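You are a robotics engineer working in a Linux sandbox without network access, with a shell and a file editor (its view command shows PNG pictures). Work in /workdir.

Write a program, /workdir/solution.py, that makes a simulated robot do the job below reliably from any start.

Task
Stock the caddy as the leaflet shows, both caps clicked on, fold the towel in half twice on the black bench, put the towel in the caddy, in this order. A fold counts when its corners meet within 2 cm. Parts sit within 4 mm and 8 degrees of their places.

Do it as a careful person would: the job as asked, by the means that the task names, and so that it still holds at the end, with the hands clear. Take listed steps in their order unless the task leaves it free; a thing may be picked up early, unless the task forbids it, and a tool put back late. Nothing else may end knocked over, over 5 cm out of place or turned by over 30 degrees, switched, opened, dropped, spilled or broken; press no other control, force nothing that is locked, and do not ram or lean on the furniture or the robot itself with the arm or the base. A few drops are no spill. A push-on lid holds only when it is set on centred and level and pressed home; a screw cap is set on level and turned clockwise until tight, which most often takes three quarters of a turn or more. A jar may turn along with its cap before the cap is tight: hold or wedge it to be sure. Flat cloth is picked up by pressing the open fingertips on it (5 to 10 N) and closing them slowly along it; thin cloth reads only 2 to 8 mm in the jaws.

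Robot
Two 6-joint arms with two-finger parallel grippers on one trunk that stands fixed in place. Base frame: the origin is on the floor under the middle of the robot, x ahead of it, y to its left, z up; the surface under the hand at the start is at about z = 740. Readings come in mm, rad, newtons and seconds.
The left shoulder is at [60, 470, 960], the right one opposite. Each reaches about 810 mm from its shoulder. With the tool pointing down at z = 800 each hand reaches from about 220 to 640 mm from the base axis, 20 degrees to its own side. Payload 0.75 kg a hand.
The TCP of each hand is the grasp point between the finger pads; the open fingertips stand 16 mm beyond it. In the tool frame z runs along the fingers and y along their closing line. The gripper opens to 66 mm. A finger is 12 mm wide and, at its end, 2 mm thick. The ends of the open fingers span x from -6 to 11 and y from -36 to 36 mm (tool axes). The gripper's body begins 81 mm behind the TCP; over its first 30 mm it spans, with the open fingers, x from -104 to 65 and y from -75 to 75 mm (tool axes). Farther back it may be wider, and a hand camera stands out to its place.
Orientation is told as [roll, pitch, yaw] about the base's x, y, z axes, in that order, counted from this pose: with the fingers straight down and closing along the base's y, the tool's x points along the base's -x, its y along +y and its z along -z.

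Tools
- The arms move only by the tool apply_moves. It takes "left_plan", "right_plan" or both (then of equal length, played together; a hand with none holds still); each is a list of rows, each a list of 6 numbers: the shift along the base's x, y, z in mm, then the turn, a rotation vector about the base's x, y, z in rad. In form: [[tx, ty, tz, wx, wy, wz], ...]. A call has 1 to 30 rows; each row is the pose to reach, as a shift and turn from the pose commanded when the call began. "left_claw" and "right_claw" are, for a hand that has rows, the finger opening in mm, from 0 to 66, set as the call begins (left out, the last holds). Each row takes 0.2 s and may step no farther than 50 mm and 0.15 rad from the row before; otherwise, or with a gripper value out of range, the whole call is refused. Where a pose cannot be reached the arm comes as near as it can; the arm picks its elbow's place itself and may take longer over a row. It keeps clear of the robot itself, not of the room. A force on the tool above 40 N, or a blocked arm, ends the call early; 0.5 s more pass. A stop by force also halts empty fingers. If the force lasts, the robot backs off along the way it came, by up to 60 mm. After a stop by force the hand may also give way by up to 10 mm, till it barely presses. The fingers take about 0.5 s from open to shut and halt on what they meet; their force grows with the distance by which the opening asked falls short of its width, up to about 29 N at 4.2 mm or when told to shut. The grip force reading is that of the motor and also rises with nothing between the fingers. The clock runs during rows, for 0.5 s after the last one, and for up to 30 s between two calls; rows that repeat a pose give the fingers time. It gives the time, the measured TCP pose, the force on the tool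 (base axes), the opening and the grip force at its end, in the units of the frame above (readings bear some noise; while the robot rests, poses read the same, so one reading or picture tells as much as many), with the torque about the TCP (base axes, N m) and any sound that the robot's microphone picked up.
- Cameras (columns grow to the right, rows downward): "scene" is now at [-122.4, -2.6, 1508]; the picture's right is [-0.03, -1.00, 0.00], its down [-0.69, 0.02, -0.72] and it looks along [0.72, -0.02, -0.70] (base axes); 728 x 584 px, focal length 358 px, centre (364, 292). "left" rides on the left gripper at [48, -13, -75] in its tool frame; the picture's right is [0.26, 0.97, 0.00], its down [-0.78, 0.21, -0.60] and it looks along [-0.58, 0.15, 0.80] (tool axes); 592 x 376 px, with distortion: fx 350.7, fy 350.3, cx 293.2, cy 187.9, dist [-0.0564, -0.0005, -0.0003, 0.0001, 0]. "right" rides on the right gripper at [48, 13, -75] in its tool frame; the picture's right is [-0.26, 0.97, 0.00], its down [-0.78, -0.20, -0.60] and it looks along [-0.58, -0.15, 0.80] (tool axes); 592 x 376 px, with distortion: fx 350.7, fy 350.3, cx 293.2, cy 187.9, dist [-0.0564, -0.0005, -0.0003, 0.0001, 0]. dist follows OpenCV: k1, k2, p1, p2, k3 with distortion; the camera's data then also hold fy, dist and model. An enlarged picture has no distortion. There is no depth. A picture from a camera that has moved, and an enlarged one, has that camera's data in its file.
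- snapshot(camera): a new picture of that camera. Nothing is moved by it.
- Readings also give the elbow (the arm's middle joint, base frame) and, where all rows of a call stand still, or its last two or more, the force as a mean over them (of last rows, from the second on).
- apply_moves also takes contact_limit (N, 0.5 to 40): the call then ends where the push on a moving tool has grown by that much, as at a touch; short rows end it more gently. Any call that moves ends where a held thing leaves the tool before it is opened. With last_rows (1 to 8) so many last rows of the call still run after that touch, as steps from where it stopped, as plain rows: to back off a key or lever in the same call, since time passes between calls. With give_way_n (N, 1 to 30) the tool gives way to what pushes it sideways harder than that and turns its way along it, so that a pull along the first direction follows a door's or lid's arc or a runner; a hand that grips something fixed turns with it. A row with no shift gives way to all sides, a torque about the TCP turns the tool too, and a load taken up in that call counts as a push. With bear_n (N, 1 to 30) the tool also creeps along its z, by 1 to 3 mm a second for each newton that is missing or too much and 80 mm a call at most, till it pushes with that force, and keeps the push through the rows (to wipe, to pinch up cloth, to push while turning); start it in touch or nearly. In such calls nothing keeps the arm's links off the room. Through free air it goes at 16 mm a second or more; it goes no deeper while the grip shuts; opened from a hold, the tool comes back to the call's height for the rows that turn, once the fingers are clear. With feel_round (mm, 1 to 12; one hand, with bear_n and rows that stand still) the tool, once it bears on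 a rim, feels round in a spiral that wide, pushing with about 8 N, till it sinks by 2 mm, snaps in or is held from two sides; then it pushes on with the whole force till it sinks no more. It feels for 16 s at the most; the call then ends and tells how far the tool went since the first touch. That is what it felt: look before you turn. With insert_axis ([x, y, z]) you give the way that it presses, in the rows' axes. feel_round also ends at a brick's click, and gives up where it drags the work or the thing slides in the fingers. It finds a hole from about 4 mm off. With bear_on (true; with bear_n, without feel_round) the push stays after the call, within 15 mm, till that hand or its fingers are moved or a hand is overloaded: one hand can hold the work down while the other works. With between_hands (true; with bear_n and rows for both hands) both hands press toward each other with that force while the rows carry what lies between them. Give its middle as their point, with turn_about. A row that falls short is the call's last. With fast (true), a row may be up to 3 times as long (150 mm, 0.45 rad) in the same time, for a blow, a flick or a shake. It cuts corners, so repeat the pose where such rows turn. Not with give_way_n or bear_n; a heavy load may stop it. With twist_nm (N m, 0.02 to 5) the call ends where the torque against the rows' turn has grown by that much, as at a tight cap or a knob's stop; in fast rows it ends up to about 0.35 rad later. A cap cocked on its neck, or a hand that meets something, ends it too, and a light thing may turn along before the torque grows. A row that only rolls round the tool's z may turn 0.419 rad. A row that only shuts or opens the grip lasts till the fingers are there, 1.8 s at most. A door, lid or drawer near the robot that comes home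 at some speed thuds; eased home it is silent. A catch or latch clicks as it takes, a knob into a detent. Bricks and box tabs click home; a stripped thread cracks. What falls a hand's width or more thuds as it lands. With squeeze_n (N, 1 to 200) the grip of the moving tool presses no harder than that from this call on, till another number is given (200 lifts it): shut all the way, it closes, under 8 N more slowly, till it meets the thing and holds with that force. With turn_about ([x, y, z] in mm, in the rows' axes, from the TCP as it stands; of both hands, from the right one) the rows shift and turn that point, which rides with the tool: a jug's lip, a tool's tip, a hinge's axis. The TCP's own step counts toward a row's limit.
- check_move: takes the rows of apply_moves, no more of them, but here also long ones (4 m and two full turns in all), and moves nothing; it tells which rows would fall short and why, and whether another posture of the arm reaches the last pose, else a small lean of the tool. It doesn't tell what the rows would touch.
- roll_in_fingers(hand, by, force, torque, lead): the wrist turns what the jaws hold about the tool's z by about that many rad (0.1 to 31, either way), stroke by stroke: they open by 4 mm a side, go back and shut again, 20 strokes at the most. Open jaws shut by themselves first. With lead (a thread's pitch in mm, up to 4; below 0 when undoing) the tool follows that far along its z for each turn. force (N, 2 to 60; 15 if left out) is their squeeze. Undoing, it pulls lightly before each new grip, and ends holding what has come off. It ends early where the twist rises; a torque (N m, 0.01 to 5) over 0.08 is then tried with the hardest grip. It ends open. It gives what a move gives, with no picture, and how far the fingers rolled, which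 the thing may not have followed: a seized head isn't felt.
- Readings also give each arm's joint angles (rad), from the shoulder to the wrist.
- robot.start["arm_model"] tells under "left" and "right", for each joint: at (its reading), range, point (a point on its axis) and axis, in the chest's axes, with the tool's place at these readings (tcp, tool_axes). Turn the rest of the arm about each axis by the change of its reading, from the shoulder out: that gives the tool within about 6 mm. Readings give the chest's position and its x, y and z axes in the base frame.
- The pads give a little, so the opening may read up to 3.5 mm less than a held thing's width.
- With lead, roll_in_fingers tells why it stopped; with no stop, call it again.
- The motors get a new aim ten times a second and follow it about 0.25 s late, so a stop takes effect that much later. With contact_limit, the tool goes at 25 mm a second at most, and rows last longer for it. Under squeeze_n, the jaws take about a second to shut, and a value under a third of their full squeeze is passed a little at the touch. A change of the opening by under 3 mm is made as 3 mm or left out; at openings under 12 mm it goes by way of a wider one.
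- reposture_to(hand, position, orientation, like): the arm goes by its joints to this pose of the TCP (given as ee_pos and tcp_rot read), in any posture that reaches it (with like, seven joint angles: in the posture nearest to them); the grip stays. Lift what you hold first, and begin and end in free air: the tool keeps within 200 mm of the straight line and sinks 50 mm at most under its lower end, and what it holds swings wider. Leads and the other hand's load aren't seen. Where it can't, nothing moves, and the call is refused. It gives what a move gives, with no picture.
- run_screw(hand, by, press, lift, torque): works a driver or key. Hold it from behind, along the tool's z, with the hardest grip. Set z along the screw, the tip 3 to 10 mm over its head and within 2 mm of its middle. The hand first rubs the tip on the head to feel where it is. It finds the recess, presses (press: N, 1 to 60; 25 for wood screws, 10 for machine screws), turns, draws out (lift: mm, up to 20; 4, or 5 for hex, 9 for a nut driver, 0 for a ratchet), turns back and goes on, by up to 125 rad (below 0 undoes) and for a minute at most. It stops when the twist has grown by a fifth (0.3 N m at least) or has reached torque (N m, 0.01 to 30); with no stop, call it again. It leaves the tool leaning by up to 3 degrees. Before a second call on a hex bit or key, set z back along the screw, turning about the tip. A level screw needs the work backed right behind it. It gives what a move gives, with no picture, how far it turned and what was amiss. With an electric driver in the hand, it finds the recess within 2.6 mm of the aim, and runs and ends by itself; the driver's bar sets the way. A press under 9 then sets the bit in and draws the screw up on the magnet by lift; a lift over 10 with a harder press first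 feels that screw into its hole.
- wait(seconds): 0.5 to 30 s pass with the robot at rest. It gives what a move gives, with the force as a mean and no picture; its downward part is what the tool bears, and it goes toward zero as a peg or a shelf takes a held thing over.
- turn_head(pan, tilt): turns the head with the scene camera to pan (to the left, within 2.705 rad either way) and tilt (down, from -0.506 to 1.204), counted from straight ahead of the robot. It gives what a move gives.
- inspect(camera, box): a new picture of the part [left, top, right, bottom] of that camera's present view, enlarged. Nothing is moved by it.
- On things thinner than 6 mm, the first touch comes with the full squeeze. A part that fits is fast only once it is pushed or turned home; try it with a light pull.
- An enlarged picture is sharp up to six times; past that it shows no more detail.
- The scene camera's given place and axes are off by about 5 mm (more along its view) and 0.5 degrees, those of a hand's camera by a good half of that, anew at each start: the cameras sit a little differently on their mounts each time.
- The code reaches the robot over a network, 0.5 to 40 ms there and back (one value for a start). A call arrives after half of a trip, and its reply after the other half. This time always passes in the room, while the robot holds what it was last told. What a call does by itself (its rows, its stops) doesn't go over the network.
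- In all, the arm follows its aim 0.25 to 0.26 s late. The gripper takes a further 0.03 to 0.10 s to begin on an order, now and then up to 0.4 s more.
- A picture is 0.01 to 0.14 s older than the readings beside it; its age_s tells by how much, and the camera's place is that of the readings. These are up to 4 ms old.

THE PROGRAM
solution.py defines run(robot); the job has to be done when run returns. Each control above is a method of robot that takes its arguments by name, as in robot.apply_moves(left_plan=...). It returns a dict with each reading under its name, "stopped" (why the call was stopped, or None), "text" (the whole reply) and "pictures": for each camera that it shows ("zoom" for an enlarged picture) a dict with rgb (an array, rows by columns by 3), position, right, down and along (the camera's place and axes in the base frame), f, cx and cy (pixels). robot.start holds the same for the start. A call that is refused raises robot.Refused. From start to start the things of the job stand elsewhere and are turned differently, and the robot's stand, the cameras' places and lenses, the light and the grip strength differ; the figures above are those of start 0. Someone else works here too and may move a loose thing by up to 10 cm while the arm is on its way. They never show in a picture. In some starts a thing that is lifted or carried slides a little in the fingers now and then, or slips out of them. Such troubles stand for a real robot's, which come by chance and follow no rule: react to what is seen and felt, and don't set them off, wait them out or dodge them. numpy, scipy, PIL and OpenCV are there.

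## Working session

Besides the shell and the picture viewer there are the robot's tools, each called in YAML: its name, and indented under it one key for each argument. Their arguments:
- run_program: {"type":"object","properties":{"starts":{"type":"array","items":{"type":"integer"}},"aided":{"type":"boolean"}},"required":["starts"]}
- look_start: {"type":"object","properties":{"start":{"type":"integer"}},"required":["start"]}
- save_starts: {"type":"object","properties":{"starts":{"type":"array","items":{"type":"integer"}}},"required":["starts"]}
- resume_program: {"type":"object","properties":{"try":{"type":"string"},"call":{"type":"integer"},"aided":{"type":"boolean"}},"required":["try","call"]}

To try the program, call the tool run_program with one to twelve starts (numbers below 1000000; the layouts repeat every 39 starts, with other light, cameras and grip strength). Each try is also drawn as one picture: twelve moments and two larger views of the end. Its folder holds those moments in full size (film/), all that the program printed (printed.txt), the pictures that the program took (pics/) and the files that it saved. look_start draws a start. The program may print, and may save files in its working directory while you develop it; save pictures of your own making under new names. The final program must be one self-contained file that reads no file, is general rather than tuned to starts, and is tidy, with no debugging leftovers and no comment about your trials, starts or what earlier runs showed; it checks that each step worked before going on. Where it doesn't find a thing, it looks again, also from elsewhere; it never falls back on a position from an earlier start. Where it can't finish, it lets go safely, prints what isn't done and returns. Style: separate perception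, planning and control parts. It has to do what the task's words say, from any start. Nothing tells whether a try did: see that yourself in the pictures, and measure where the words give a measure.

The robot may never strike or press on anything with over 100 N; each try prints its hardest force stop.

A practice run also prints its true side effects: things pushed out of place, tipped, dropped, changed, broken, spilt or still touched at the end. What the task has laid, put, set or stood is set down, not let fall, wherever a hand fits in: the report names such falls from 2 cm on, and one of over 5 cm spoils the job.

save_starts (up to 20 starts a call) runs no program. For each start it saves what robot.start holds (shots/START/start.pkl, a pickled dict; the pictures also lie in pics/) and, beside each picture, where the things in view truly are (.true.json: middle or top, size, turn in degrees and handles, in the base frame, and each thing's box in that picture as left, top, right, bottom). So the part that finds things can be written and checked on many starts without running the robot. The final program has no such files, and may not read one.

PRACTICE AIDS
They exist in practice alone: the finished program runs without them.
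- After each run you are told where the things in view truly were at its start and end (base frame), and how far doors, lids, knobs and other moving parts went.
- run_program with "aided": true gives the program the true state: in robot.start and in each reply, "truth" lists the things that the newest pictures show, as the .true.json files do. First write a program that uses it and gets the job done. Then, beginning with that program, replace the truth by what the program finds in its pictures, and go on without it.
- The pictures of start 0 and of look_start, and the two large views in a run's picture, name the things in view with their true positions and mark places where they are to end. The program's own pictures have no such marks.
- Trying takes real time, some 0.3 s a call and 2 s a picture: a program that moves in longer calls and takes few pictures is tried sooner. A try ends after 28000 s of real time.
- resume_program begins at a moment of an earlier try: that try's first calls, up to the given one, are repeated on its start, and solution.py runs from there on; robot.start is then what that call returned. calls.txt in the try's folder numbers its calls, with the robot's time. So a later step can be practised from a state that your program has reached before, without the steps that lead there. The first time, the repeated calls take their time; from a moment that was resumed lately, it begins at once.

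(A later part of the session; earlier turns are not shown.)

```bash
cd /workdir && ls runs | tail -5 && cat mk3.sh fin.sh && wc -l src/*.py && cat src/q_parts.py
```

```text
076_start2012
076_start2013
076_start28
076_start29
076_start36
#!/bin/bash
cd /workdir; ./mk2.sh a_geom b_view c_fit d_hand e_things f_eyes dev k_kin m_plan p_ctl q_parts "$@"; python3 -m pyflakes solution.py 2>/dev/null | head
#!/bin/bash
# clean build: no dev module, no dev lines
cd /workdir; python3 - <<'P'
import re
out=[]
for n in "a_geom b_view c_fit d_hand e_things f_eyes k_kin m_plan p_ctl q_parts r_cloth s_job".split():
    t=''.join(l for l in open(f'src/{n}.py') if not l.rstrip().endswith('# dev'))
    out.append(t.strip('\n'))
t='\n\n\n'.join(out)+'\n'
t=re.sub(r'\n{4,}','\n\n\n',t)
assert 'dev_' not in t and 'P[' not in t, [l for l in t.split('\n') if 'dev_' in l or 'P[' in l]
open('solution.py','w').write(t)
P
python3 -m py_compile solution.py; python3 -m pyflakes solution.py 2>/dev/null | head; wc -l solution.py; date
    77 src/a_geom.py
    60 src/b_view.py
   194 src/c_fit.py
    44 src/d_hand.py
    90 src/dev.py
   316 src/e_things.py
    72 src/f_eyes.py
    83 src/k_kin.py
   191 src/m_plan.py
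    93 src/old_e_things.py
   168 src/old_p_ctl.py
   277 src/old_r_cloth_P.py
   189 src/p_ctl.py
   612 src/q_parts.py
   291 src/r_cloth.py
    73 src/s_job.py
     7 src/x_a.py
    31 src/x_b.py
    73 src/x_c.py
    37 src/x_cap.py
    74 src/x_d.py
    21 src/x_dir.py
    48 src/x_e.py
    29 src/x_f1.py
    44 src/x_fold1.py
    15 src/x_g.py
     6 src/x_j.py
    25 src/x_k.py
    57 src/x_lib.py
    18 src/x_m.py
    78 src/x_mid.py
     7 src/x_n.py
    21 src/x_p.py
    35 src/x_pinch.py
    49 src/x_pk.py
    16 src/x_s.py
    31 src/x_scoop.py
    34 src/x_t.py
     7 src/x_u.py
     2 src/x_v.py
     5 src/x_w.py
  3600 total
DOWN = [0.0, 0.0, -1.0]
PARK = vec(340, 480, 1030)
PADS = vec(2, 0, 9)
HAND_SLACK = (0.04, 8, 6)


class Held:
    """A part in the jaws: its kind, its pose in the tool frame, and how much too high the arm read it."""

    def __init__(self, kind, pose, bias):
        self.kind, self.pose, self.bias = kind, pose, bias

    def tcp(self, foot, rotation):
        return foot - rotation @ self.pose.origin

    def upright(self, rotation):
        """These tool axes, tilted so that the part stands upright."""
        return turn_between(rotation @ self.pose.axes[:, 2], UP) @ rotation


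class Hands:
    """Taking parts up and setting them down, guided by the hand cameras."""

    def __init__(self, rig, eyes):
        self.rig, self.eyes = rig, eyes

    def rise(self, arm, level):
        """Waypoints that lift the fingertips to a level, if they are below it."""
        position, rotation = arm.pose()
        short = level - (position + fingertip(rotation))[2]
        if short <= 0:
            return []
        position = position + short * UP
        slack = max(0.0, arm.chain.stretch(position, rotation) - 0.96) * arm.chain.length
        return [(position - slack * along(arm.chain.outward(position)), rotation)]

    def park(self, *arms):
        paths = {arm: self.rise(arm, BENCH + 125) + [(PARK * [1, SIDES[arm.side], 1], TOOL_DOWN)] for arm in arms}
        for arm, path in paths.items():
            if norm(arm.pose()[0] - path[-1][0]) > 25:
                self.rig.travel({arm: path})
            self.rig.anchor(arm)

    def go_over(self, arm, position, rotation, level, **options):
        """Go to a pose from above, the fingertips at this level or higher on the way."""
        over = at_height(position, max(position[2], level - fingertip(rotation)[2]))
        self.rig.travel({arm: self.rise(arm, level) + [(over, rotation), (position, rotation)]}, **options)

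    def choose(self, arm, grasps, foot):
        """The first grasp that the robot can take up without meeting itself."""
        for grasp in grasps[:12]:
            poses = [(grasp.tcp(foot, rise), grasp.rotation) for rise in (grasp.hover, 0)]
            if foot[0] > STAND_FRONT + 130 or self.rig.can_reach(arm, poses):
                return grasp
        raise Failure("there is no clear way to grip it")

    def look(self, arm, part):
        """The hand camera's view; for a part on the bare bench, without the towel, which may hide some of it."""
        view = self.eyes.hand(arm)
        if part.on_bench:
            hide_towel(view)
        return view

    def sight(self, view, part, guess, spans):
        """The foot of a part near a guess, or None. A standing part's seeming tilt is the hand's, and is taken out."""
        sighting = fit_part(view, part.kind, Pose(guess, part.rest), spans, HAND_SLACK)
        dev_part("sight", None, sighting, guess)  # dev
        pivot = sighting.pose(part.kind.tips * UP) if part.fallen else view.tool(PADS)
        return sighting.aligned(part.rest[:, 2], pivot) if sighting.sure else None

    def find_below(self, arm, part, foot):
        """The foot of the part nearest to where it is expected."""
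        view = self.look(arm, part)
        leeway = 3 + 18 * (1 - view.tool.axes[2, 2] ** 2)
        guesses = [foot] + [other.foot for other in find_parts(view, part.kind, lambda point: foot[2])]
        for guess in sorted(guesses, key=lambda guess: norm(guess - foot)):
            found = self.sight(view, part, guess, (24, 24, leeway + 1))
            if found is not None and norm(found - foot) < 130:
                return at_height(found, foot[2] + np.clip(found[2] - foot[2], -leeway, leeway))
        raise NotThere(f"the {part.kind.name} is not where it was")

    def reach_for(self, arm, part, plan, level):
        """Bring the open hand to rest just over a part, following it if it is moved."""
        kind, seen, foot = part.kind, part.foot, arm.offset(part.foot)
        for _ in range(5):
            planned = foot
            grasp = self.choose(arm, plan(seen, foot), foot)
            dev_log("grasp", arm.side, kind.name, seen, "yaw", grasp.yaw, "lean", grasp.lean, "shift", grasp.shift)  # dev
            self.go_over(arm, grasp.tcp(foot, grasp.hover), grasp.rotation, level, **{f"{arm.side}_claw": grasp.opening})
            foot = self.find_below(arm, part, foot)
            for _ in range(6):
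                if norm(foot - planned) > 32 or grasp.stretch(arm.chain, foot) > FULL_STRETCH + 0.002:
                    break
                self.rig.travel({arm: [(grasp.tcp(foot, grasp.near), grasp.rotation)]}, 120)
                self.rig.settle({arm: (grasp.tcp(foot, grasp.near), grasp.rotation)}, 2.5, 2)
                before, foot = foot, self.find_below(arm, part, foot)
                if norm((foot - before)[:2]) < 3.5:
                    return grasp, foot
            if norm(foot - planned) > 32:
                seen = seen + (foot - planned) * [1, 1, 0]
        raise Failure(f"the {kind.name} does not keep still")

    def grip(self, arm, part, plan, level):
        """Shut the fingers on a part; plan(foot as seen, foot as read) gives the grasps to choose from."""
        kind = part.kind
        grasp, foot = self.reach_for(arm, part, plan, level)
        for _ in range(3):
            self.rig.travel({arm: [(grasp.tcp(foot), grasp.rotation)]}, 80)
            self.rig.settle({arm: (grasp.tcp(foot), grasp.rotation)}, 2.0, 1)
            self.rig.relax(arm)
            foot = self.sight(self.look(arm, part), part, foot, (20, 20, 4))
            if foot is None or norm(grasp.tcp(foot) - arm.pose()[0]) > 14:
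                raise Failure(f"the {kind.name} moved away from the fingers")
            miss = grasp.tcp(foot) - arm.pose()[0]
            dev_log("miss", miss)  # dev
            if norm(miss[:2]) < 3 and abs(miss[2]) < 2:
                break
        if abs(grasp.lean) < 0.35 and part.by_scene and not part.fallen:
            arm.offset.learn(part.foot, foot)
        self.rig.claw([arm], 0, squeeze_n=200)
        if not -9 < arm.opening - kind.width < 4:
            self.rig.claw([arm], grasp.opening)
            raise Failure(f"the fingers did not close on the {kind.name}")
        in_hand = Pose(*arm.pose()).inverse() @ Pose(foot, part.rest)
        arm.held = Held(kind, in_hand.shifted([0, -in_hand(kind.tips * UP)[1], 0]), foot[2] - part.foot[2])
        return grasp

    def check_hold(self, arm, view):
        """See how the part now sits in the jaws."""
        held = arm.held
        if arm.opening < held.kind.width - 12:
            raise Failure(f"the {held.kind.name} slipped from the fingers")
        for pivot in (0.0, 0.3, -0.3, 0.6, -0.6):
            guess = view.tool @ held.pose.turned(turn([0, pivot, 0]), PADS)
            sighting = fit_part(view, held.kind, guess, (8, 2, 10), (0.06, 4, 4))
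            dev_held(arm, view, sighting)  # dev
            if sighting.sure:
                held.pose = view.tool.inverse() @ sighting.pose
                break
        return view.tool @ held.pose

    def carry(self, arm, goal, rotation, obstacles):
        """Lift the held part and carry it, as low as may be, to over a goal."""
        held, tool = arm.held, Pose(*arm.pose())
        foot = tool(held.pose.origin)
        level = plan_carry(held.kind, (foot, tool), (goal, Pose(held.tcp(goal, rotation), rotation)), obstacles)
        dev_log("carry at", level - BENCH)  # dev
        self.rig.travel({arm: [(held.tcp(at_height(foot, level), tool.axes), tool.axes),
                               (held.tcp(at_height(goal, level), rotation), rotation)]}, 180)

    def set_down(self, arm, spot, rotation):
        """Stand the held part on the spot below, without pressing on it, and let go; gives where it stands."""
        held = arm.held
        self.check_hold(arm, self.eyes.hand(arm))
        if (Pose(*arm.pose()) @ held.pose).tilt > 0.12:
            rotation = held.upright(rotation)
        level = spot[2] + held.bias + np.median([1.0] + arm.sinking)
        height = held.tcp(at_height(spot, level + held.kind.gap), rotation)[2]
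        self.rig.sink(arm, max(height, level + 4 - fingertip(rotation)[2]), rotation)
        self.rig.relax(arm)
        dev_log("drop from", held.kind.name, dev_near(held.kind, spot), "over", round(arm.pose()[0][2] - held.tcp(at_height(spot, level + held.kind.gap), rotation)[2], 1), arm.sinking)  # dev
        return self.let_go(arm)

    def let_go(self, arm, skew=np.eye(3)):
        """Open the fingers, centre them about the part and draw them off it; gives where it stands."""
        held, arm.held = arm.held, None
        kind = held.kind
        position, rotation = arm.pose()
        guess = Pose(position + skew @ rotation @ held.pose.origin)
        self.rig.claw([arm], min(66, kind.width + 16))
        view = self.eyes.hand(arm, skew)
        sighting = fit_part(view, kind, guess, (8, 8, 6), HAND_SLACK)
        dev_part("let go", arm, sighting, guess.origin)  # dev
        foot = sighting.foot if sighting.sure else guess.origin
        position = view.tool.origin + view.tool.axes[:, 1] * view.tool.inverse()(foot + kind.tips * UP)[1]
        back = rotation[:, 2] / rotation[2, 2] * 0.5 + UP * 0.5
        clear = foot[2] + kind.solid.height + 12 - (position + fingertip(rotation))[2]
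        self.rig.travel({arm: [(position + 2 * UP, rotation), (position + max(clear, 15) * back, rotation)]}, 80)
        self.rig.anchor(arm)
        return foot if sighting.sure else None


class Stocker:
    """Fills the caddy's seats."""

    def __init__(self, rig, eyes, hands):
        self.rig, self.eyes, self.hands = rig, eyes, hands
        self.filled, self.tried, self.clicked = [], set(), set()
        self.caddy = self.towel = self.arm = self.helper = None
        self.parts, self.candidates, self.patches = [], {}, {}
        self.skew = self.mistaken = None
        self.caddy_read = self.caddy_then = None

    # ---- looking over the bench

    def bench_view(self):
        return self.eyes.scene(vec(STAND_FRONT, -600, BENCH), vec(860, 600, BENCH + 60))

    def find_caddy(self, view):
        """The caddy's pose as the scene camera sees it."""
        guesses = guess_caddy(view)
        if guesses:
            close = self.eyes.around(guesses[0](38 * along(0)), 190, 100)
            guesses += [self.caddy] * (self.caddy is not None)
            best = max((fit_caddy(close, self.filled, guess, THICK_PEG / 4, 24, (0.002, 0.06, 10, 0.1))
                        for guess in guesses), key=lambda sighting: sighting.quality, default=None)
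            dev_caddy("scene caddy", best)  # dev
            if best and best.quality > 0.5:
                return best.pose
        raise Failure("the caddy is not to be seen")

    def ground(self, point):
        """The height that a part at this point stands on; None where no part can be."""
        x, y, _ = self.caddy.inverse()(point)
        if min(arm.chain.least_lean(point) for arm in self.rig.arms.values()) > 1.15 or point[0] < STAND_FRONT:
            return None
        if abs(x) < TRAY_HALF[0] and abs(y) < TRAY_HALF[1]:
            return BENCH + TRAY_FLOOR
        if 0 < x < 200 and abs(y) < 108:
            return BENCH + RIM
        if x > 270 and abs(y) < 300:
            return None
        return self.towel.top if self.towel.depth(point, bridged=True) > 9 else BENCH

    def hide_filled(self, view, caddy):
        for seat in self.filled:
            hide_part(view, seat.kind, Pose(caddy(seat.foot)))

    def survey(self):
        """Find the caddy, the towel and the loose parts."""
        self.hands.park(*self.rig.arms.values())
        view = self.bench_view()
        self.towel, self.caddy = Towel(view), self.find_caddy(view)
        self.arm, self.helper = sorted(self.rig.arms.values(), key=lambda arm: norm(arm.chain.shoulder - self.caddy.origin))
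        self.hide_filled(view, self.caddy)
        wanted = [seat.kind for seat in LEAFLET if seat not in self.filled]
        self.candidates = {kind: find_parts(view, kind, self.ground) for kind in set(wanted)}
        self.patches = {kind: patches(view, kind) for kind in set(wanted)}
        self.parts = [part for kind, found in self.candidates.items() for part in found[:wanted.count(kind)]]
        dev_log("survey", *[x for p in self.parts for x in (p.kind.name, p.foot, p.quality)])  # dev

    def pick_out(self, kind):
        """The part of this kind to take next, seen from close; and that view."""
        likely = sorted((part for part in self.parts if part.kind is kind), key=lambda part: self.arm.chain.least_lean(part.foot))
        for rough in likely + [other for other in self.candidates[kind][:5] if other not in likely]:
            view = self.eyes.around(rough.foot, 85)
            part = self.standing(view, rough)
            mistaken = self.mistaken if self.mistaken and norm(self.mistaken.middle - rough.middle) < 30 else None
            if mistaken and not mistaken.fallen:
                part = self.lying(view, kind, rough.middle, 0.38) or part
            elif not mistaken and part.share < 0.8 and kind.tall:
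                part = self.lying(view, kind, rough.middle, max(part.quality + 0.15, 0.38)) or part
            if part.sure or part.quality > 0.35:
                self.parts = [other for other in self.parts if other is not rough]
< truncated lines 319-398 >
...ch or part.kind.tall or self.towel.depth(part.foot) < -45:
            return False
        top = part.foot + edge_ring(part.kind.solid.height * UP, part.kind.solid.radius - 4, 36)[:, :3]
        return view.sample(towel_tint(view), view.project(top)[:, None]).sum() > 1.5

    def uncover(self, part, view):
        """Draw a part out from under the towel's edge."""
        arm = min(self.rig.arms.values(), key=lambda arm: arm.chain.least_lean(part.foot))
        edge = Towel(view, base=part.foot[2] + part.kind.solid.height)
        plan = self.planner(arm, part.kind, lambda lean: 0.0, edge, (0, -7, 7, -12, 12, -16, 16, -20, 20))
        obstacles, solid = self.obstacles(), part.kind.solid
        ways = [along(angle) for angle in np.radians(np.arange(0, 360, 15))]
        way = max(ways, key=lambda way: min(-self.towel.depth(part.foot + 55 * way) - solid.radius,
                                            obstacles.clearance(part_points(part.kind, part.foot + 55 * way))))
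        free = min(ways, key=lambda way: edge.depth(part.foot + solid.radius * way))
        grasp, foot = self.hands.reach_for(arm, part, plan, BENCH + 76)
        over = foot + (7 if solid.core else 10) * free + (solid.height + 10) * UP - fingertip(grasp.rotation)
        down = over - (20 if solid.core else 14) * UP
        self.rig.travel({arm: [(over + 8 * UP, grasp.rotation)]}, 60, **{f"{arm.side}_claw": 0.0})
        self.rig.settle({arm: (over, grasp.rotation)})
        self.rig.travel({arm: [(down, grasp.rotation), (down + (55 + solid.core / 2) * way, grasp.rotation)]}, 40)
        self.hands.park(arm)

    def pass_on(self, part):
        """The far hand stands the part on the towel, where the other one can take it."""
        arm = self.helper
        onward = Relay(arm, self.arm, self.towel, self.obstacles()).cost
        grasp = self.hands.grip(arm, part, self.planner(arm, part.kind, onward, self.towel), BENCH + 76)
        relay = Relay(arm, self.arm, self.towel, self.obstacles())
        spot = relay.spot(grasp.lean)
        goal = at_height(arm.offset(spot), spot[2])
        rotation = tool_axes(arm.chain.outward(goal), grasp.lean)
        dev_log("relay", goal, "lean", grasp.lean)  # dev
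        self.hands.carry(arm, goal, rotation, self.obstacles())
        expected = goal[2] + arm.held.bias
        stood = self.hands.set_down(arm, goal, rotation)
        self.hands.park(arm)
        if stood is None:
            return
        arm.sinking.append(stood[2] - expected)
        if abs(grasp.lean) < 0.35:
            seen = fit_part(self.eyes.around(spot, 85), part.kind, Pose(spot), (24, 24, 0), (0.01, 8, 0.1))
            dev_part("scene", None, seen, spot)  # dev
            if seen.sure:
                arm.offset.learn(seen.foot, stood)

    def stand_up(self, part):
        """Take a fallen part across its axis, turn it upright and stand it on the towel."""
        kind, obstacles, options = part.kind, self.obstacles(), []
        for arm in self.rig.arms.values():
            relay = Relay(arm, self.arm, self.towel, obstacles)
            places = plan_standing(arm, kind, relay.handy(), obstacles)
            for end in [part] + [part.reversed()] * bool(kind.solid.core):
                grasps = plan_side_grasps(arm.chain, kind, end.pose, obstacles, places)
                options += [(grasp.cost, arm, end, places) for grasp in grasps[:1]]
        if not options:
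            raise Failure(f"the fallen {kind.name} is out of reach")
        _, arm, part, places = min(options, key=lambda option: option[0])

        def plan(seen, foot):
            return plan_side_grasps(arm.chain, kind, Pose(foot, part.rest), self.obstacles().shift(foot - seen), places)

        spot, rotation = places[self.hands.grip(arm, part, plan, BENCH + 125).lean]
        goal = at_height(arm.offset(spot), spot[2])
        dev_log("stand at", goal, rotation[:, 2])  # dev
        self.rig.travel({arm: [(arm.pose()[0] + 25 * UP, arm.pose()[1])]}, 100)
        self.hands.carry(arm, goal, rotation, obstacles)
        self.hands.set_down(arm, goal, rotation)
        self.hands.park(arm)

    # ---- putting a part on its seat

    def inspect(self):
        """Look at the caddy with the empty hand, to learn how that hand is turned and where it reads the caddy."""
        arm = self.arm
        guess = self.caddy_by_arm()
        for back, height in ((70, 148), (45, 175), (100, 165)):
            position = guess(at_height(THICK_PEG - [back, 0, 0], height))
            rotation = tool_axes(arm.chain.outward(position), max(0.1, arm.chain.least_lean(position)))
            self.hands.go_over(arm, position, rotation, BENCH + 125, **{f"{arm.side}_claw": 66.0})
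            view = self.eyes.hand(arm)
            sighting = refit_caddy(view, self.filled, guess)
            dev_caddy("hand caddy", sighting, guess)  # dev
            if sighting.share > 0.72:
                break
        else:
            raise Failure("the hand camera does not make out the caddy")
        self.skew = turn(heading(self.caddy.axes[:, 0]) * UP) @ sighting.pose.axes.T
        self.caddy_read, self.caddy_then = sighting.pose.turned(self.skew, view.tool.origin), self.caddy
        arm.offset.learn(self.caddy.origin, self.caddy_read.origin)
        dev_log("skew", np.degrees(turn_of(self.skew)), "caddy", self.caddy_read.origin)  # dev
        self.hands.park(arm)

    def track_caddy(self):
        """Follow the caddy with the scene camera, past the hand."""
        view = self.eyes.around(self.caddy(38 * along(0)), 230, 100)
        for span in (12, 110):
            sighting = fit_caddy(view, self.filled, self.caddy, THICK_PEG / 4, span, (0.002, 0.05, 10, 0.1))
            dev_caddy("track", sighting)  # dev
            if sighting.share > 0.52 and sighting.contrast > 0.75:
                self.caddy = sighting.pose
                return
        self.caddy = self.find_caddy(self.bench_view())

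    def caddy_by_arm(self):
        """The caddy's pose in the stocking arm's readings."""
        if self.caddy_read is None:
            return Pose(self.arm.offset(self.caddy.origin), self.caddy.axes)
        shift = self.caddy(THICK_PEG) - self.caddy_then(THICK_PEG)
        swing = wrap(heading(self.caddy.axes[:, 0]) - heading(self.caddy_then.axes[:, 0]))
        if norm(shift[:2]) < 2 and abs(swing) < 0.015:
            return self.caddy_read
        return self.caddy_read.turned(turn(swing * UP), self.caddy_read(THICK_PEG)).shifted(shift * [1, 1, 0])

    def aim_at(self, seat, caddy, height, rotation):
        """The pose, as the arm reads it, that holds the part upright at this height over its seat."""
        rotation = self.arm.held.upright(rotation)
        return self.arm.held.tcp(caddy(at_height(seat.aim, height)), rotation), self.skew.T @ rotation

    def rise_over(self, seat, caddy, rotation):
        """Lift the held part straight up, till it is clear of its seat."""
        position, axes = self.arm.pose()
        height = self.aim_at(seat, caddy, seat.top + 16, rotation)[0][2]
        self.rig.travel({self.arm: [(at_height(position, height), axes)]}, 60)
        self.rig.anchor(self.arm)

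    def caddy_below(self, view, seat, guess):
        """The caddy's pose in the hand camera's view. Where little of it shows, it may only be found near its known place."""
        known, pivot = self.caddy_by_arm(), at_height(seat.foot, seat.top)
        for start, span in ((guess, 8), (known, 0)):
            sighting = fit_caddy(view, self.filled, start, pivot, span, (0.004, 0.02, 4, 1.5))
            dev_caddy("above", sighting, known)  # dev
            near = norm((sighting.pose(pivot) - known(pivot))[:2]) < 5
            if sighting.share > 0.53 and (near or sighting.share * sighting.seen > 85):
                return sighting.pose
        self.track_caddy()
        return self.caddy_by_arm()

    def line_up(self, seat, rotation):
        """Bring the held part over its seat by the hand camera; gives the caddy's pose."""
        arm, caddy = self.arm, self.caddy_by_arm()
        for attempt in range(4):
            target = self.aim_at(seat, caddy, seat.top + 7, rotation)
            self.rig.travel({arm: [target]}, 100)
            self.rig.settle({arm: target}, 1.0, 3)
            view = self.eyes.hand(arm, self.skew)
            part = self.hands.check_hold(arm, view)
            hide_part(view, seat.kind, part)
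            dev_dump("lu", view=view, filled=self.filled, seat=seat, caddy=caddy, prior=self.caddy_by_arm(), part=part)  # dev
            caddy = self.caddy_below(view, seat, caddy)
            miss = caddy.inverse()(part.origin) - seat.aim
            dev_log("line up miss", miss, "tilt", np.degrees(part.tilt)); dev_true(seat)  # dev
            if norm(miss[:2]) > 12:
                self.rise_over(seat, caddy, rotation)
            elif norm(miss[:2]) < 1.3 and part.tilt < 0.04:
                break
        return caddy

    def held_pose(self):
        return self.hands.check_hold(self.arm, self.eyes.hand(self.arm, self.skew))

    def lower(self, seat, caddy, rotation):
        """Slide the part down onto its seat, feeling for the way where it catches; tells whether it got there."""
        arm = self.arm
        for height in sorted({max(seat.foot[2] - 1, seat.top - depth) for depth in (9, 17, 99)}, reverse=True):
            position, axes = self.aim_at(seat, caddy, height, rotation)
            if position[2] > arm.pose()[0][2]:
                continue
            self.rig.move(arm, position, axes, speed=50)
            lag = arm.pose()[0] - position
            dev_log("lower", height, "lag", lag)  # dev
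            if lag[2] > 5.5:
                before = arm.pose()[0]
                self.rig.stay([arm], 4, bear_n=8, insert_axis=DOWN, feel_round=5)
                if before[2] - arm.pose()[0][2] < 1.5 or self.held_pose().tilt > 0.12:
                    return False
                caddy = caddy.shifted((arm.pose()[0] - position) * [1, 1, 0])
        part = self.held_pose()
        dev_log("lowered", caddy.inverse()(part.origin) - seat.foot, part.tilt)  # dev
        return part.tilt < 0.12 and caddy.inverse()(part.origin)[2] < seat.foot[2] + 9

    def click_on(self, seat, caddy, rotation):
        """Set a cap on its stud and press it home; tells whether it clicked."""
        position, axes = self.aim_at(seat, caddy, seat.top, rotation)
        said = self.rig.move(self.arm, position, axes, speed=40)["text"]
        for force, width in ((16, 5), (24, 4)):
            if "snap" not in said:
                said = self.rig.stay([self.arm], 4, bear_n=force, insert_axis=DOWN, feel_round=width)["text"]
                went = self.arm.pose()[0] - position
                if went[2] > -4 or norm(went[:2]) > 5:
                    break
        if "snap" in said:
            self.clicked.add(seat)
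        return seat in self.clicked

    def press_home(self, seat):
        """Press a cap that lies on its stud with the shut fingers."""
        arm = self.arm
        top = self.caddy_by_arm()(seat.foot + CAP.solid.height * UP)
        rotation = tool_axes(arm.chain.outward(top), max(0.0, arm.chain.least_lean(top + 30 * UP)))
        over = top - fingertip(rotation) + 10 * UP
        self.hands.go_over(arm, over, rotation, BENCH + 135, **{f"{arm.side}_claw": 0.0})
        self.rig.settle({arm: (over, rotation)})
        self.rig.stay([arm], 12, bear_n=22, insert_axis=DOWN)
        self.hands.park(arm)

    def put_in(self, seat, part):
        arm = self.arm
        clear = seat.top + max(16.0, 0.8 * seat.kind.slide)
        place = self.caddy(at_height(seat.foot, clear))
        least = max(arm.chain.least_lean(place), arm.chain.least_lean(self.caddy(seat.foot) + 15 * UP)) + 0.06
        plan = self.planner(arm, seat.kind, lambda lean: 0.0 if lean >= least else np.inf, self.towel)
        grasp = self.hands.grip(arm, part, plan, BENCH + (76 if part.foot[1] * SIDES[arm.side] < 150 else 125))
        rotation = tool_axes(arm.chain.outward(place), grasp.lean)
        before = self.caddy_by_arm()(at_height(seat.foot - [85, 0, 0], RIM))
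        self.hands.carry(arm, before, rotation, self.obstacles())
        self.hands.check_hold(arm, self.eyes.hand(arm))
        self.track_caddy()
        before = self.caddy_by_arm()(at_height(seat.foot - [70, 0, 0], clear))
        self.rig.travel({arm: [(arm.held.tcp(before, rotation), rotation),
                               self.aim_at(seat, self.caddy_by_arm(), clear, rotation)]}, 150)
        self.tried.add(seat)
        for _ in range(4):
            if (self.click_on if seat.kind is CAP else self.lower)(seat, self.line_up(seat, rotation), rotation):
                break
            self.rise_over(seat, self.caddy_by_arm(), rotation)
            self.track_caddy()
        else:
            raise Failure(f"the {seat.kind.name} does not go on")
        self.hands.let_go(arm, self.skew)
        dev_true(seat)  # dev

    def is_seated(self, seat):
        foot = self.caddy(seat.foot)
        sighting = fit_part(self.eyes.around(foot, 70, 80), seat.kind, Pose(foot), (2, 2, 10), (0.03, 1.5, 4))
        miss = sighting.foot - foot
        dev_log("seated", seat.kind.name[:3], miss, np.degrees(sighting.pose.tilt), sighting.share, sighting.contrast)  # dev
        return sighting.quality > 0.2 and norm(miss[:2]) < 6 and abs(miss[2]) < 6

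    def put_aside(self, arm):
        """Stand a part that is still held where it can be taken again."""
        if arm.held is None or arm.opening < arm.held.kind.width - 12:
            arm.held = None
            return
        lean = float(np.arccos(-arm.pose()[1][2, 2]))
        spot = Relay(arm, self.arm, self.towel, self.obstacles()).spot(lean)
        self.caddy_read = None
        goal = at_height(arm.offset(spot), spot[2])
        rotation = tool_axes(arm.chain.outward(goal), lean)
        self.hands.carry(arm, goal, rotation, self.obstacles())
        self.hands.set_down(arm, goal, rotation)

    def advance(self, seat):
        """One step toward filling a seat."""
        self.survey()
        if self.caddy_read is None:
            self.inspect()
        if seat in self.tried and self.is_seated(seat):
            if seat.kind is CAP and seat not in self.clicked:
                self.press_home(seat)
                self.clicked.add(seat)
            else:
                self.filled.append(seat)
            return
        self.clicked.discard(seat)
        part, view = self.pick_out(seat.kind)
        self.mistaken = None
        try:
            if part.fallen:
                self.stand_up(part)
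            elif self.is_covered(part, view):
                self.uncover(part, view)
            elif self.arm.chain.least_lean(part.foot + 10 * UP) > 0.55:
                self.pass_on(part)
            else:
                self.put_in(seat, part)
        except NotThere:
            self.mistaken = part
            raise
```

```bash
cd /workdir && cat src/p_ctl.py src/s_job.py src/x_cap.py
```

```text
# ======================================================================
# Control
# ======================================================================

class Arm:
    """One arm's state: what it reads and what it was told."""

    def __init__(self, rig, side):
        self.rig, self.side = rig, side
        self.chain = Chain(rig.readings, side)
        self.aim = None
        self.aim_known = False
        self.offset = Offset()
        self.held = None
        self.sinking = []

    def read(self, name):
        return self.rig.readings[f"{self.side}_{name}"]

    @property
    def opening(self):
        return self.read("opening")

    def pose(self):
        rotation = Rotation.from_euler("xyz", self.read("tcp_rot")).as_matrix() @ TOOL_DOWN
        return np.array(self.read("ee_pos"), float), rotation

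    def joints(self):
        return self.chain.inverse(*self.pose(), np.array(self.read("joint angles"))[Chain.MOVING])

    def guess_aim(self, pushing=0.0):
        """Reckon the commanded pose anew, after the robot changed it by itself."""
        position = self.pose()[0]
        joints = self.joints() - self.chain.trailing(position)[0]
        position, rotation, _ = self.chain.forward(joints)
        self.aim, self.aim_known = (position - pushing * UP, rotation), False

    def aims_for(self, poses, push=1.0):
        """Commands that bring the tool through these poses despite sag and, by the share push, friction."""
        joints = self.joints()
        sag, band = self.chain.trailing(self.pose()[0])
        lag = joints - self.chain.inverse(*self.aim, joints)
        drag = np.clip((sag - lag) / band, -1, 1)
        rest = lag - (sag - band * drag)
        aims = []
        for position, rotation in poses:
            target = self.chain.inverse(position, rotation, joints)
            drag = np.clip(drag + (target - joints) / 0.003, -1, 1)
            if self.aim_known:
                rest = rest * np.exp(-np.abs(target - joints) / 0.05)
            sag, band = self.chain.trailing(position)
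            aims.append(self.chain.forward(target - (sag - push * band * drag) - rest)[:2])
            joints = target
        return aims


class Rig:
    """The robot's controls, in absolute poses."""

    def __init__(self, robot):
        self.robot, self.readings = robot, robot.start
        self.calls = 0  # dev
        self.arms = {side: Arm(self, side) for side in SIDES}
        self.left, self.right = self.arms["left"], self.arms["right"]
        for arm in self.arms.values():
            arm.guess_aim()

    def call(self, control, **arguments):
        reply = getattr(self.robot, control)(**arguments)
        if "left_ee_pos" in reply:
            self.readings = reply
        dev_call(self, control, arguments, reply)  # dev
        return reply

    def anchor(self, arm):
        """Make the commanded pose known again. The hand must be in free air."""
        if arm.aim_known:
            return
        position, rotation = arm.aim
        angles = Rotation.from_matrix(rotation @ TOOL_DOWN).as_euler("xyz")
        try:
            reply = self.call("reposture_to", hand=arm.side, position=position.tolist(),
                              orientation=angles.tolist(), like=arm.read("joint angles"))
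            arm.aim_known = not reply["stopped"]
        except self.robot.Refused:
            pass

    def can_reach(self, arm, poses):
        rows = [np.r_[position - arm.aim[0], turn_of(rotation @ arm.aim[1].T)].tolist() for position, rotation in poses]
        reply = self.call("check_move", **{f"{arm.side}_plan": rows})
        dev_log("check", reply["text"][:200])  # dev
        return "fall short" not in reply["text"]

    def send(self, aims, **options):
        """Play commanded poses, a list for each arm, in calls of 30 rows at the most."""
        count = len(next(iter(aims.values())))
        for first in range(0, count, 30):
            plans = {}
            for arm, poses in aims.items():
                plans[f"{arm.side}_plan"] = [
                    np.r_[position - arm.aim[0], turn_of(rotation @ arm.aim[1].T)].tolist()
                    for position, rotation in poses[first:first + 30]]
            reply = self.call("apply_moves", **plans, **options)
            for arm, poses in aims.items():
                arm.aim = poses[min(first + 30, count) - 1]
                if reply["stopped"]:
                    arm.aim, arm.aim_known = arm.pose(), False
                elif "bear_n" in options or f"{arm.side} hand out of reach" in reply["text"]:
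                    arm.guess_aim(options.get("bear_n", 0.0))
            if reply["stopped"] or not all(arm.aim is poses[min(first + 30, count) - 1] for arm, poses in aims.items()):
                break
        return reply

    def follow(self, paths, speed=150.0, **options):
        """Move one or both tools through waypoints, starting and ending gently."""
        routes = {arm: [arm.pose()] + list(path) for arm, path in paths.items()}
        lengths = np.max([[max(norm(b[0] - a[0]), 270 * norm(turn_of(b[1] @ a[1].T)), 1e-3)
                           for a, b in zip(route, route[1:])] for route in routes.values()], axis=0)
        marks = np.r_[0, np.cumsum(lengths)]
        stations, done = [], 0.0
        while done < marks[-1]:
            done = min(marks[-1], done + min(0.2 * speed, 8 + done, 4 + 0.5 * (marks[-1] - done)))
            stations.append(done)
        aims = {}
        for arm, route in routes.items():
            poses = []
            for station in stations:
                i = min(np.searchsorted(marks, station) - 1, len(lengths) - 1)
                share, (p, r), (q, s) = (station - marks[i]) / lengths[i], route[i], route[i + 1]
                poses.append((p + share * (q - p), turn(share * turn_of(s @ r.T)) @ r))
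            aims[arm] = arm.aims_for(poses)
        return self.send(split_long_steps(aims), **options)

    def travel(self, paths, speed=240.0, **options):
        """Follow waypoints through free air."""
        reply = self.follow(paths, speed, **options)
        if reply["stopped"]:
            raise Failure(f"a move was cut short ({reply['stopped']})")

    def move(self, arm, position, rotation=None, **options):
        rotation = arm.pose()[1] if rotation is None else rotation
        return self.follow({arm: [(position, rotation)]}, **options)

    def settle(self, targets, within=1.5, tries=4):
        """Nudge the tools till their readings are at the targets; tells the error left."""
        for attempt in range(tries + 1):
            errors = {arm: max(norm(p - arm.pose()[0]), 100 * norm(turn_of(r @ arm.pose()[1].T)))
                      for arm, (p, r) in targets.items()}
            astray = {arm: [targets[arm]] for arm in targets if errors[arm] > within}
            if not astray or attempt == tries:
                break
            self.travel(astray)
        dev_log("settled", attempt, list(errors.values()))  # dev
        return max(errors.values())

    def sink(self, arm, height, rotation):
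        """Lower the TCP straight down to a height, in steps that cannot overshoot it."""
        position = arm.pose()[0]
        self.travel({arm: [(at_height(position, min(position[2], height + 7)), rotation)]}, 80)
        for _ in range(3):
            short = arm.pose()[0][2] - height
            if short > 2:
                self.send({arm: [(arm.aim[0] - min(short - 1, 8) * UP, arm.aim[1])]})

    def relax(self, arm):
        """Take the push off the joints, so that the tool creeps no farther."""
        self.send(split_long_steps({arm: arm.aims_for([arm.pose()], push=0.0)}))

    def stay(self, arms, rows=1, **options):
        return self.send({arm: [arm.aim] * rows for arm in arms}, **options)

    def claw(self, arms, opening, rows=1, **options):
        return self.stay(arms, rows, **{f"{arm.side}_claw": float(opening) for arm in arms}, **options)


def split_long_steps(aims):
    """Put in rows wherever a step between commanded poses is too long for one row."""
    result = {arm: [] for arm in aims}
    last = {arm: arm.aim for arm in aims}
    for row in zip(*aims.values()):
        steps = {arm: (p - last[arm][0], turn_of(r @ last[arm][1].T)) for arm, (p, r) in zip(aims, row)}
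        count = 1 + int(max(max(norm(shift) / 48, norm(w) / 0.14) for shift, w in steps.values()))
        for arm, (shift, w) in steps.items():
            p, r = last[arm]
            result[arm] += [(p + shift * k / count, turn(w * k / count) @ r) for k in range(1, count + 1)]
            last[arm] = result[arm][-1]
    return result




class Job:
    """The whole task; each step is checked, and tried again where it went wrong."""

    def __init__(self, robot):
        self.troubles = (Failure, robot.Refused)
        self.rig = Rig(robot)
        self.eyes = Eyes(self.rig)
        self.hands = Hands(self.rig, self.eyes)
        self.stocker = Stocker(self.rig, self.eyes, self.hands)
        self.folder = Folder(self.rig, self.eyes, self.hands, self.stocker)

    def prepare(self):
        """Find the things, and show each hand camera its fingers against the bright towel."""
        for arm in self.rig.arms.values():
            self.rig.anchor(arm)
        self.stocker.survey()
        towel, caddy = self.stocker.towel, self.stocker.caddy
        bare = [spot for spot in towel.middle + grid(300, 400, 0, step=10.0)
                if -120 < towel.depth(spot) < -25 and spot[0] > towel.middle[0] - 100 and caddy.inverse()(spot)[1] > 135]
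        for arm in self.rig.arms.values():
            position = towel.middle + 90 * SIDES[arm.side] * towel.left - 60 * towel.ahead + 130 * UP
            lean = max(0.0, arm.chain.least_lean(position) + 0.1)
            self.rig.travel({arm: [(position, tool_axes(arm.chain.outward(position) / 2, lean))]})
            self.eyes.calibrate(arm, bare)
            self.hands.park(arm)
        self.folder.known = True

    def free_hands(self):
        """Set down whatever is held, and take the hands out of the way."""
        for arm in self.rig.arms.values():
            for step in (self.stocker.put_aside, self.folder.drop, self.hands.park):
                try:
                    step(arm)
                except self.troubles as trouble:
                    dev_log("RES FREE", str(trouble)[:70])  # dev
                    print(f"While freeing the {arm.side} hand: {trouble}")

    def keep_at(self, step, is_done, setbacks):
        """Repeat a step till its work is seen to be done; tells whether it is."""
        for _ in range(setbacks + 5):
            try:
                step()
            except self.troubles as trouble:
                print(f"Setback: {trouble}")
                dev_log("RES FAIL", self.rig.calls, str(trouble)[:70]); dev_bench(self.rig)  # dev
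                self.free_hands()
                setbacks -= 1
            if is_done() or setbacks < 0:
                break
        return is_done()

    def do(self):
        """Work through the task in its order; gives what is left undone."""
        stocker, folder = self.stocker, self.folder
        steps = [("finding the things", self.prepare, lambda: folder.known, 2)]
        steps += [(seat.name, lambda seat=seat: stocker.advance(seat), lambda seat=seat: seat in stocker.filled, 5) for seat in LEAFLET]
        steps += [("the towel's first fold", folder.advance, lambda: folder.folds >= 1, 3),
                  ("the towel's second fold", folder.advance, lambda: folder.folds >= 2, 3),
                  ("the towel in the caddy", folder.advance, lambda: folder.stowed, 3)]
        while steps and self.keep_at(*steps[0][1:]):
            dev_step(steps[0][0], self)  # dev
            steps.pop(0)
        self.free_hands()
        return [step[0] for step in steps]


def run(robot):
    dev_variant()  # dev
    undone = Job(robot).do()
    dev_log("RES undone", len(undone))  # dev
    print("Not done: " + "; ".join(undone) + "." if undone else "The caddy is stocked and the folded towel lies in it.")
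_click = Stocker.click_on
def dev_click(self, seat, caddy, rotation):
    arm, rig = self.arm, self.rig
    rng = np.random.default_rng(rig.calls)
    def err(c, h):
        return arm.pose()[0] - self.aim_at(seat, c, seat.top + h, rotation)[0]
    for trial in range(8):
        if trial:
            self.rise_over(seat, caddy, rotation)
            rig.travel({arm: [(arm.pose()[0] + [-25, rng.uniform(-8, 8), 0], arm.pose()[1])]}, 150)
            rig.travel({arm: [self.aim_at(seat, self.caddy_by_arm(), seat.top + 16, rotation)]}, 150)
            caddy = self.line_up(seat, rotation)
        if arm.opening < 30 or (Pose(*arm.pose()) @ arm.held.pose).tilt > 0.3: break
        variant = 'AB'[trial % 2]
        aside = 2.6 * along(rng.uniform(0, 6.28)) * (trial >= 4)
        c = caddy.shifted(aside); E = []
        for h in ((14, 7, 2) if variant == 'A' else (2.5,)) + (-5,):
            rig.move(arm, *self.aim_at(seat, c, seat.top + h, rotation), speed=40); E.append(err(c, h))
        W = []
        for k in range(2):
            if err(c, 0)[2] < -2.5: break
            position, axes = self.aim_at(seat, c, seat.top, rotation); position[2] = arm.pose()[0][2] - 1
            ring = [(position + min(1 + 0.2 * i, 3.2) * along(i * 0.7), axes) for i in range(19)] + [(position, axes)]
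            rig.send(split_long_steps({arm: arm.aims_for(ring)})); W.append(err(c, 0))
        before = arm.held.pose.axes[:, 2]; part = self.held_pose(); t = truth('caddy', 'top')
        Pc = Pose(at_height(t[0]['top'], 740), turn(np.radians(t[0]['yaw'] + 90) * UP)); f, tilt = dev_near(CAP, Pc(seat.foot))
        dev_log('CAP', variant, 'thin' if seat.top > 90 else 'thick', [aside[:2], E, W, Pc.inverse()(f) - seat.foot, np.degrees(norm(arm.held.pose.axes[:, 2] - before)), err(caddy, 0)])
    self.rise_over(seat, caddy, rotation)
    return _click(self, seat, self.line_up(seat, rotation), rotation)
Stocker.click_on = dev_click
def run(robot):
    dev_variant()
    job=Job(robot); st=job.stocker
    job.keep_at(job.prepare, lambda: job.folder.known, 2)
    for seat in LEAFLET:
        if not job.keep_at(lambda: st.advance(seat), lambda: seat in st.filled, 5): break
    job.free_hands()
```

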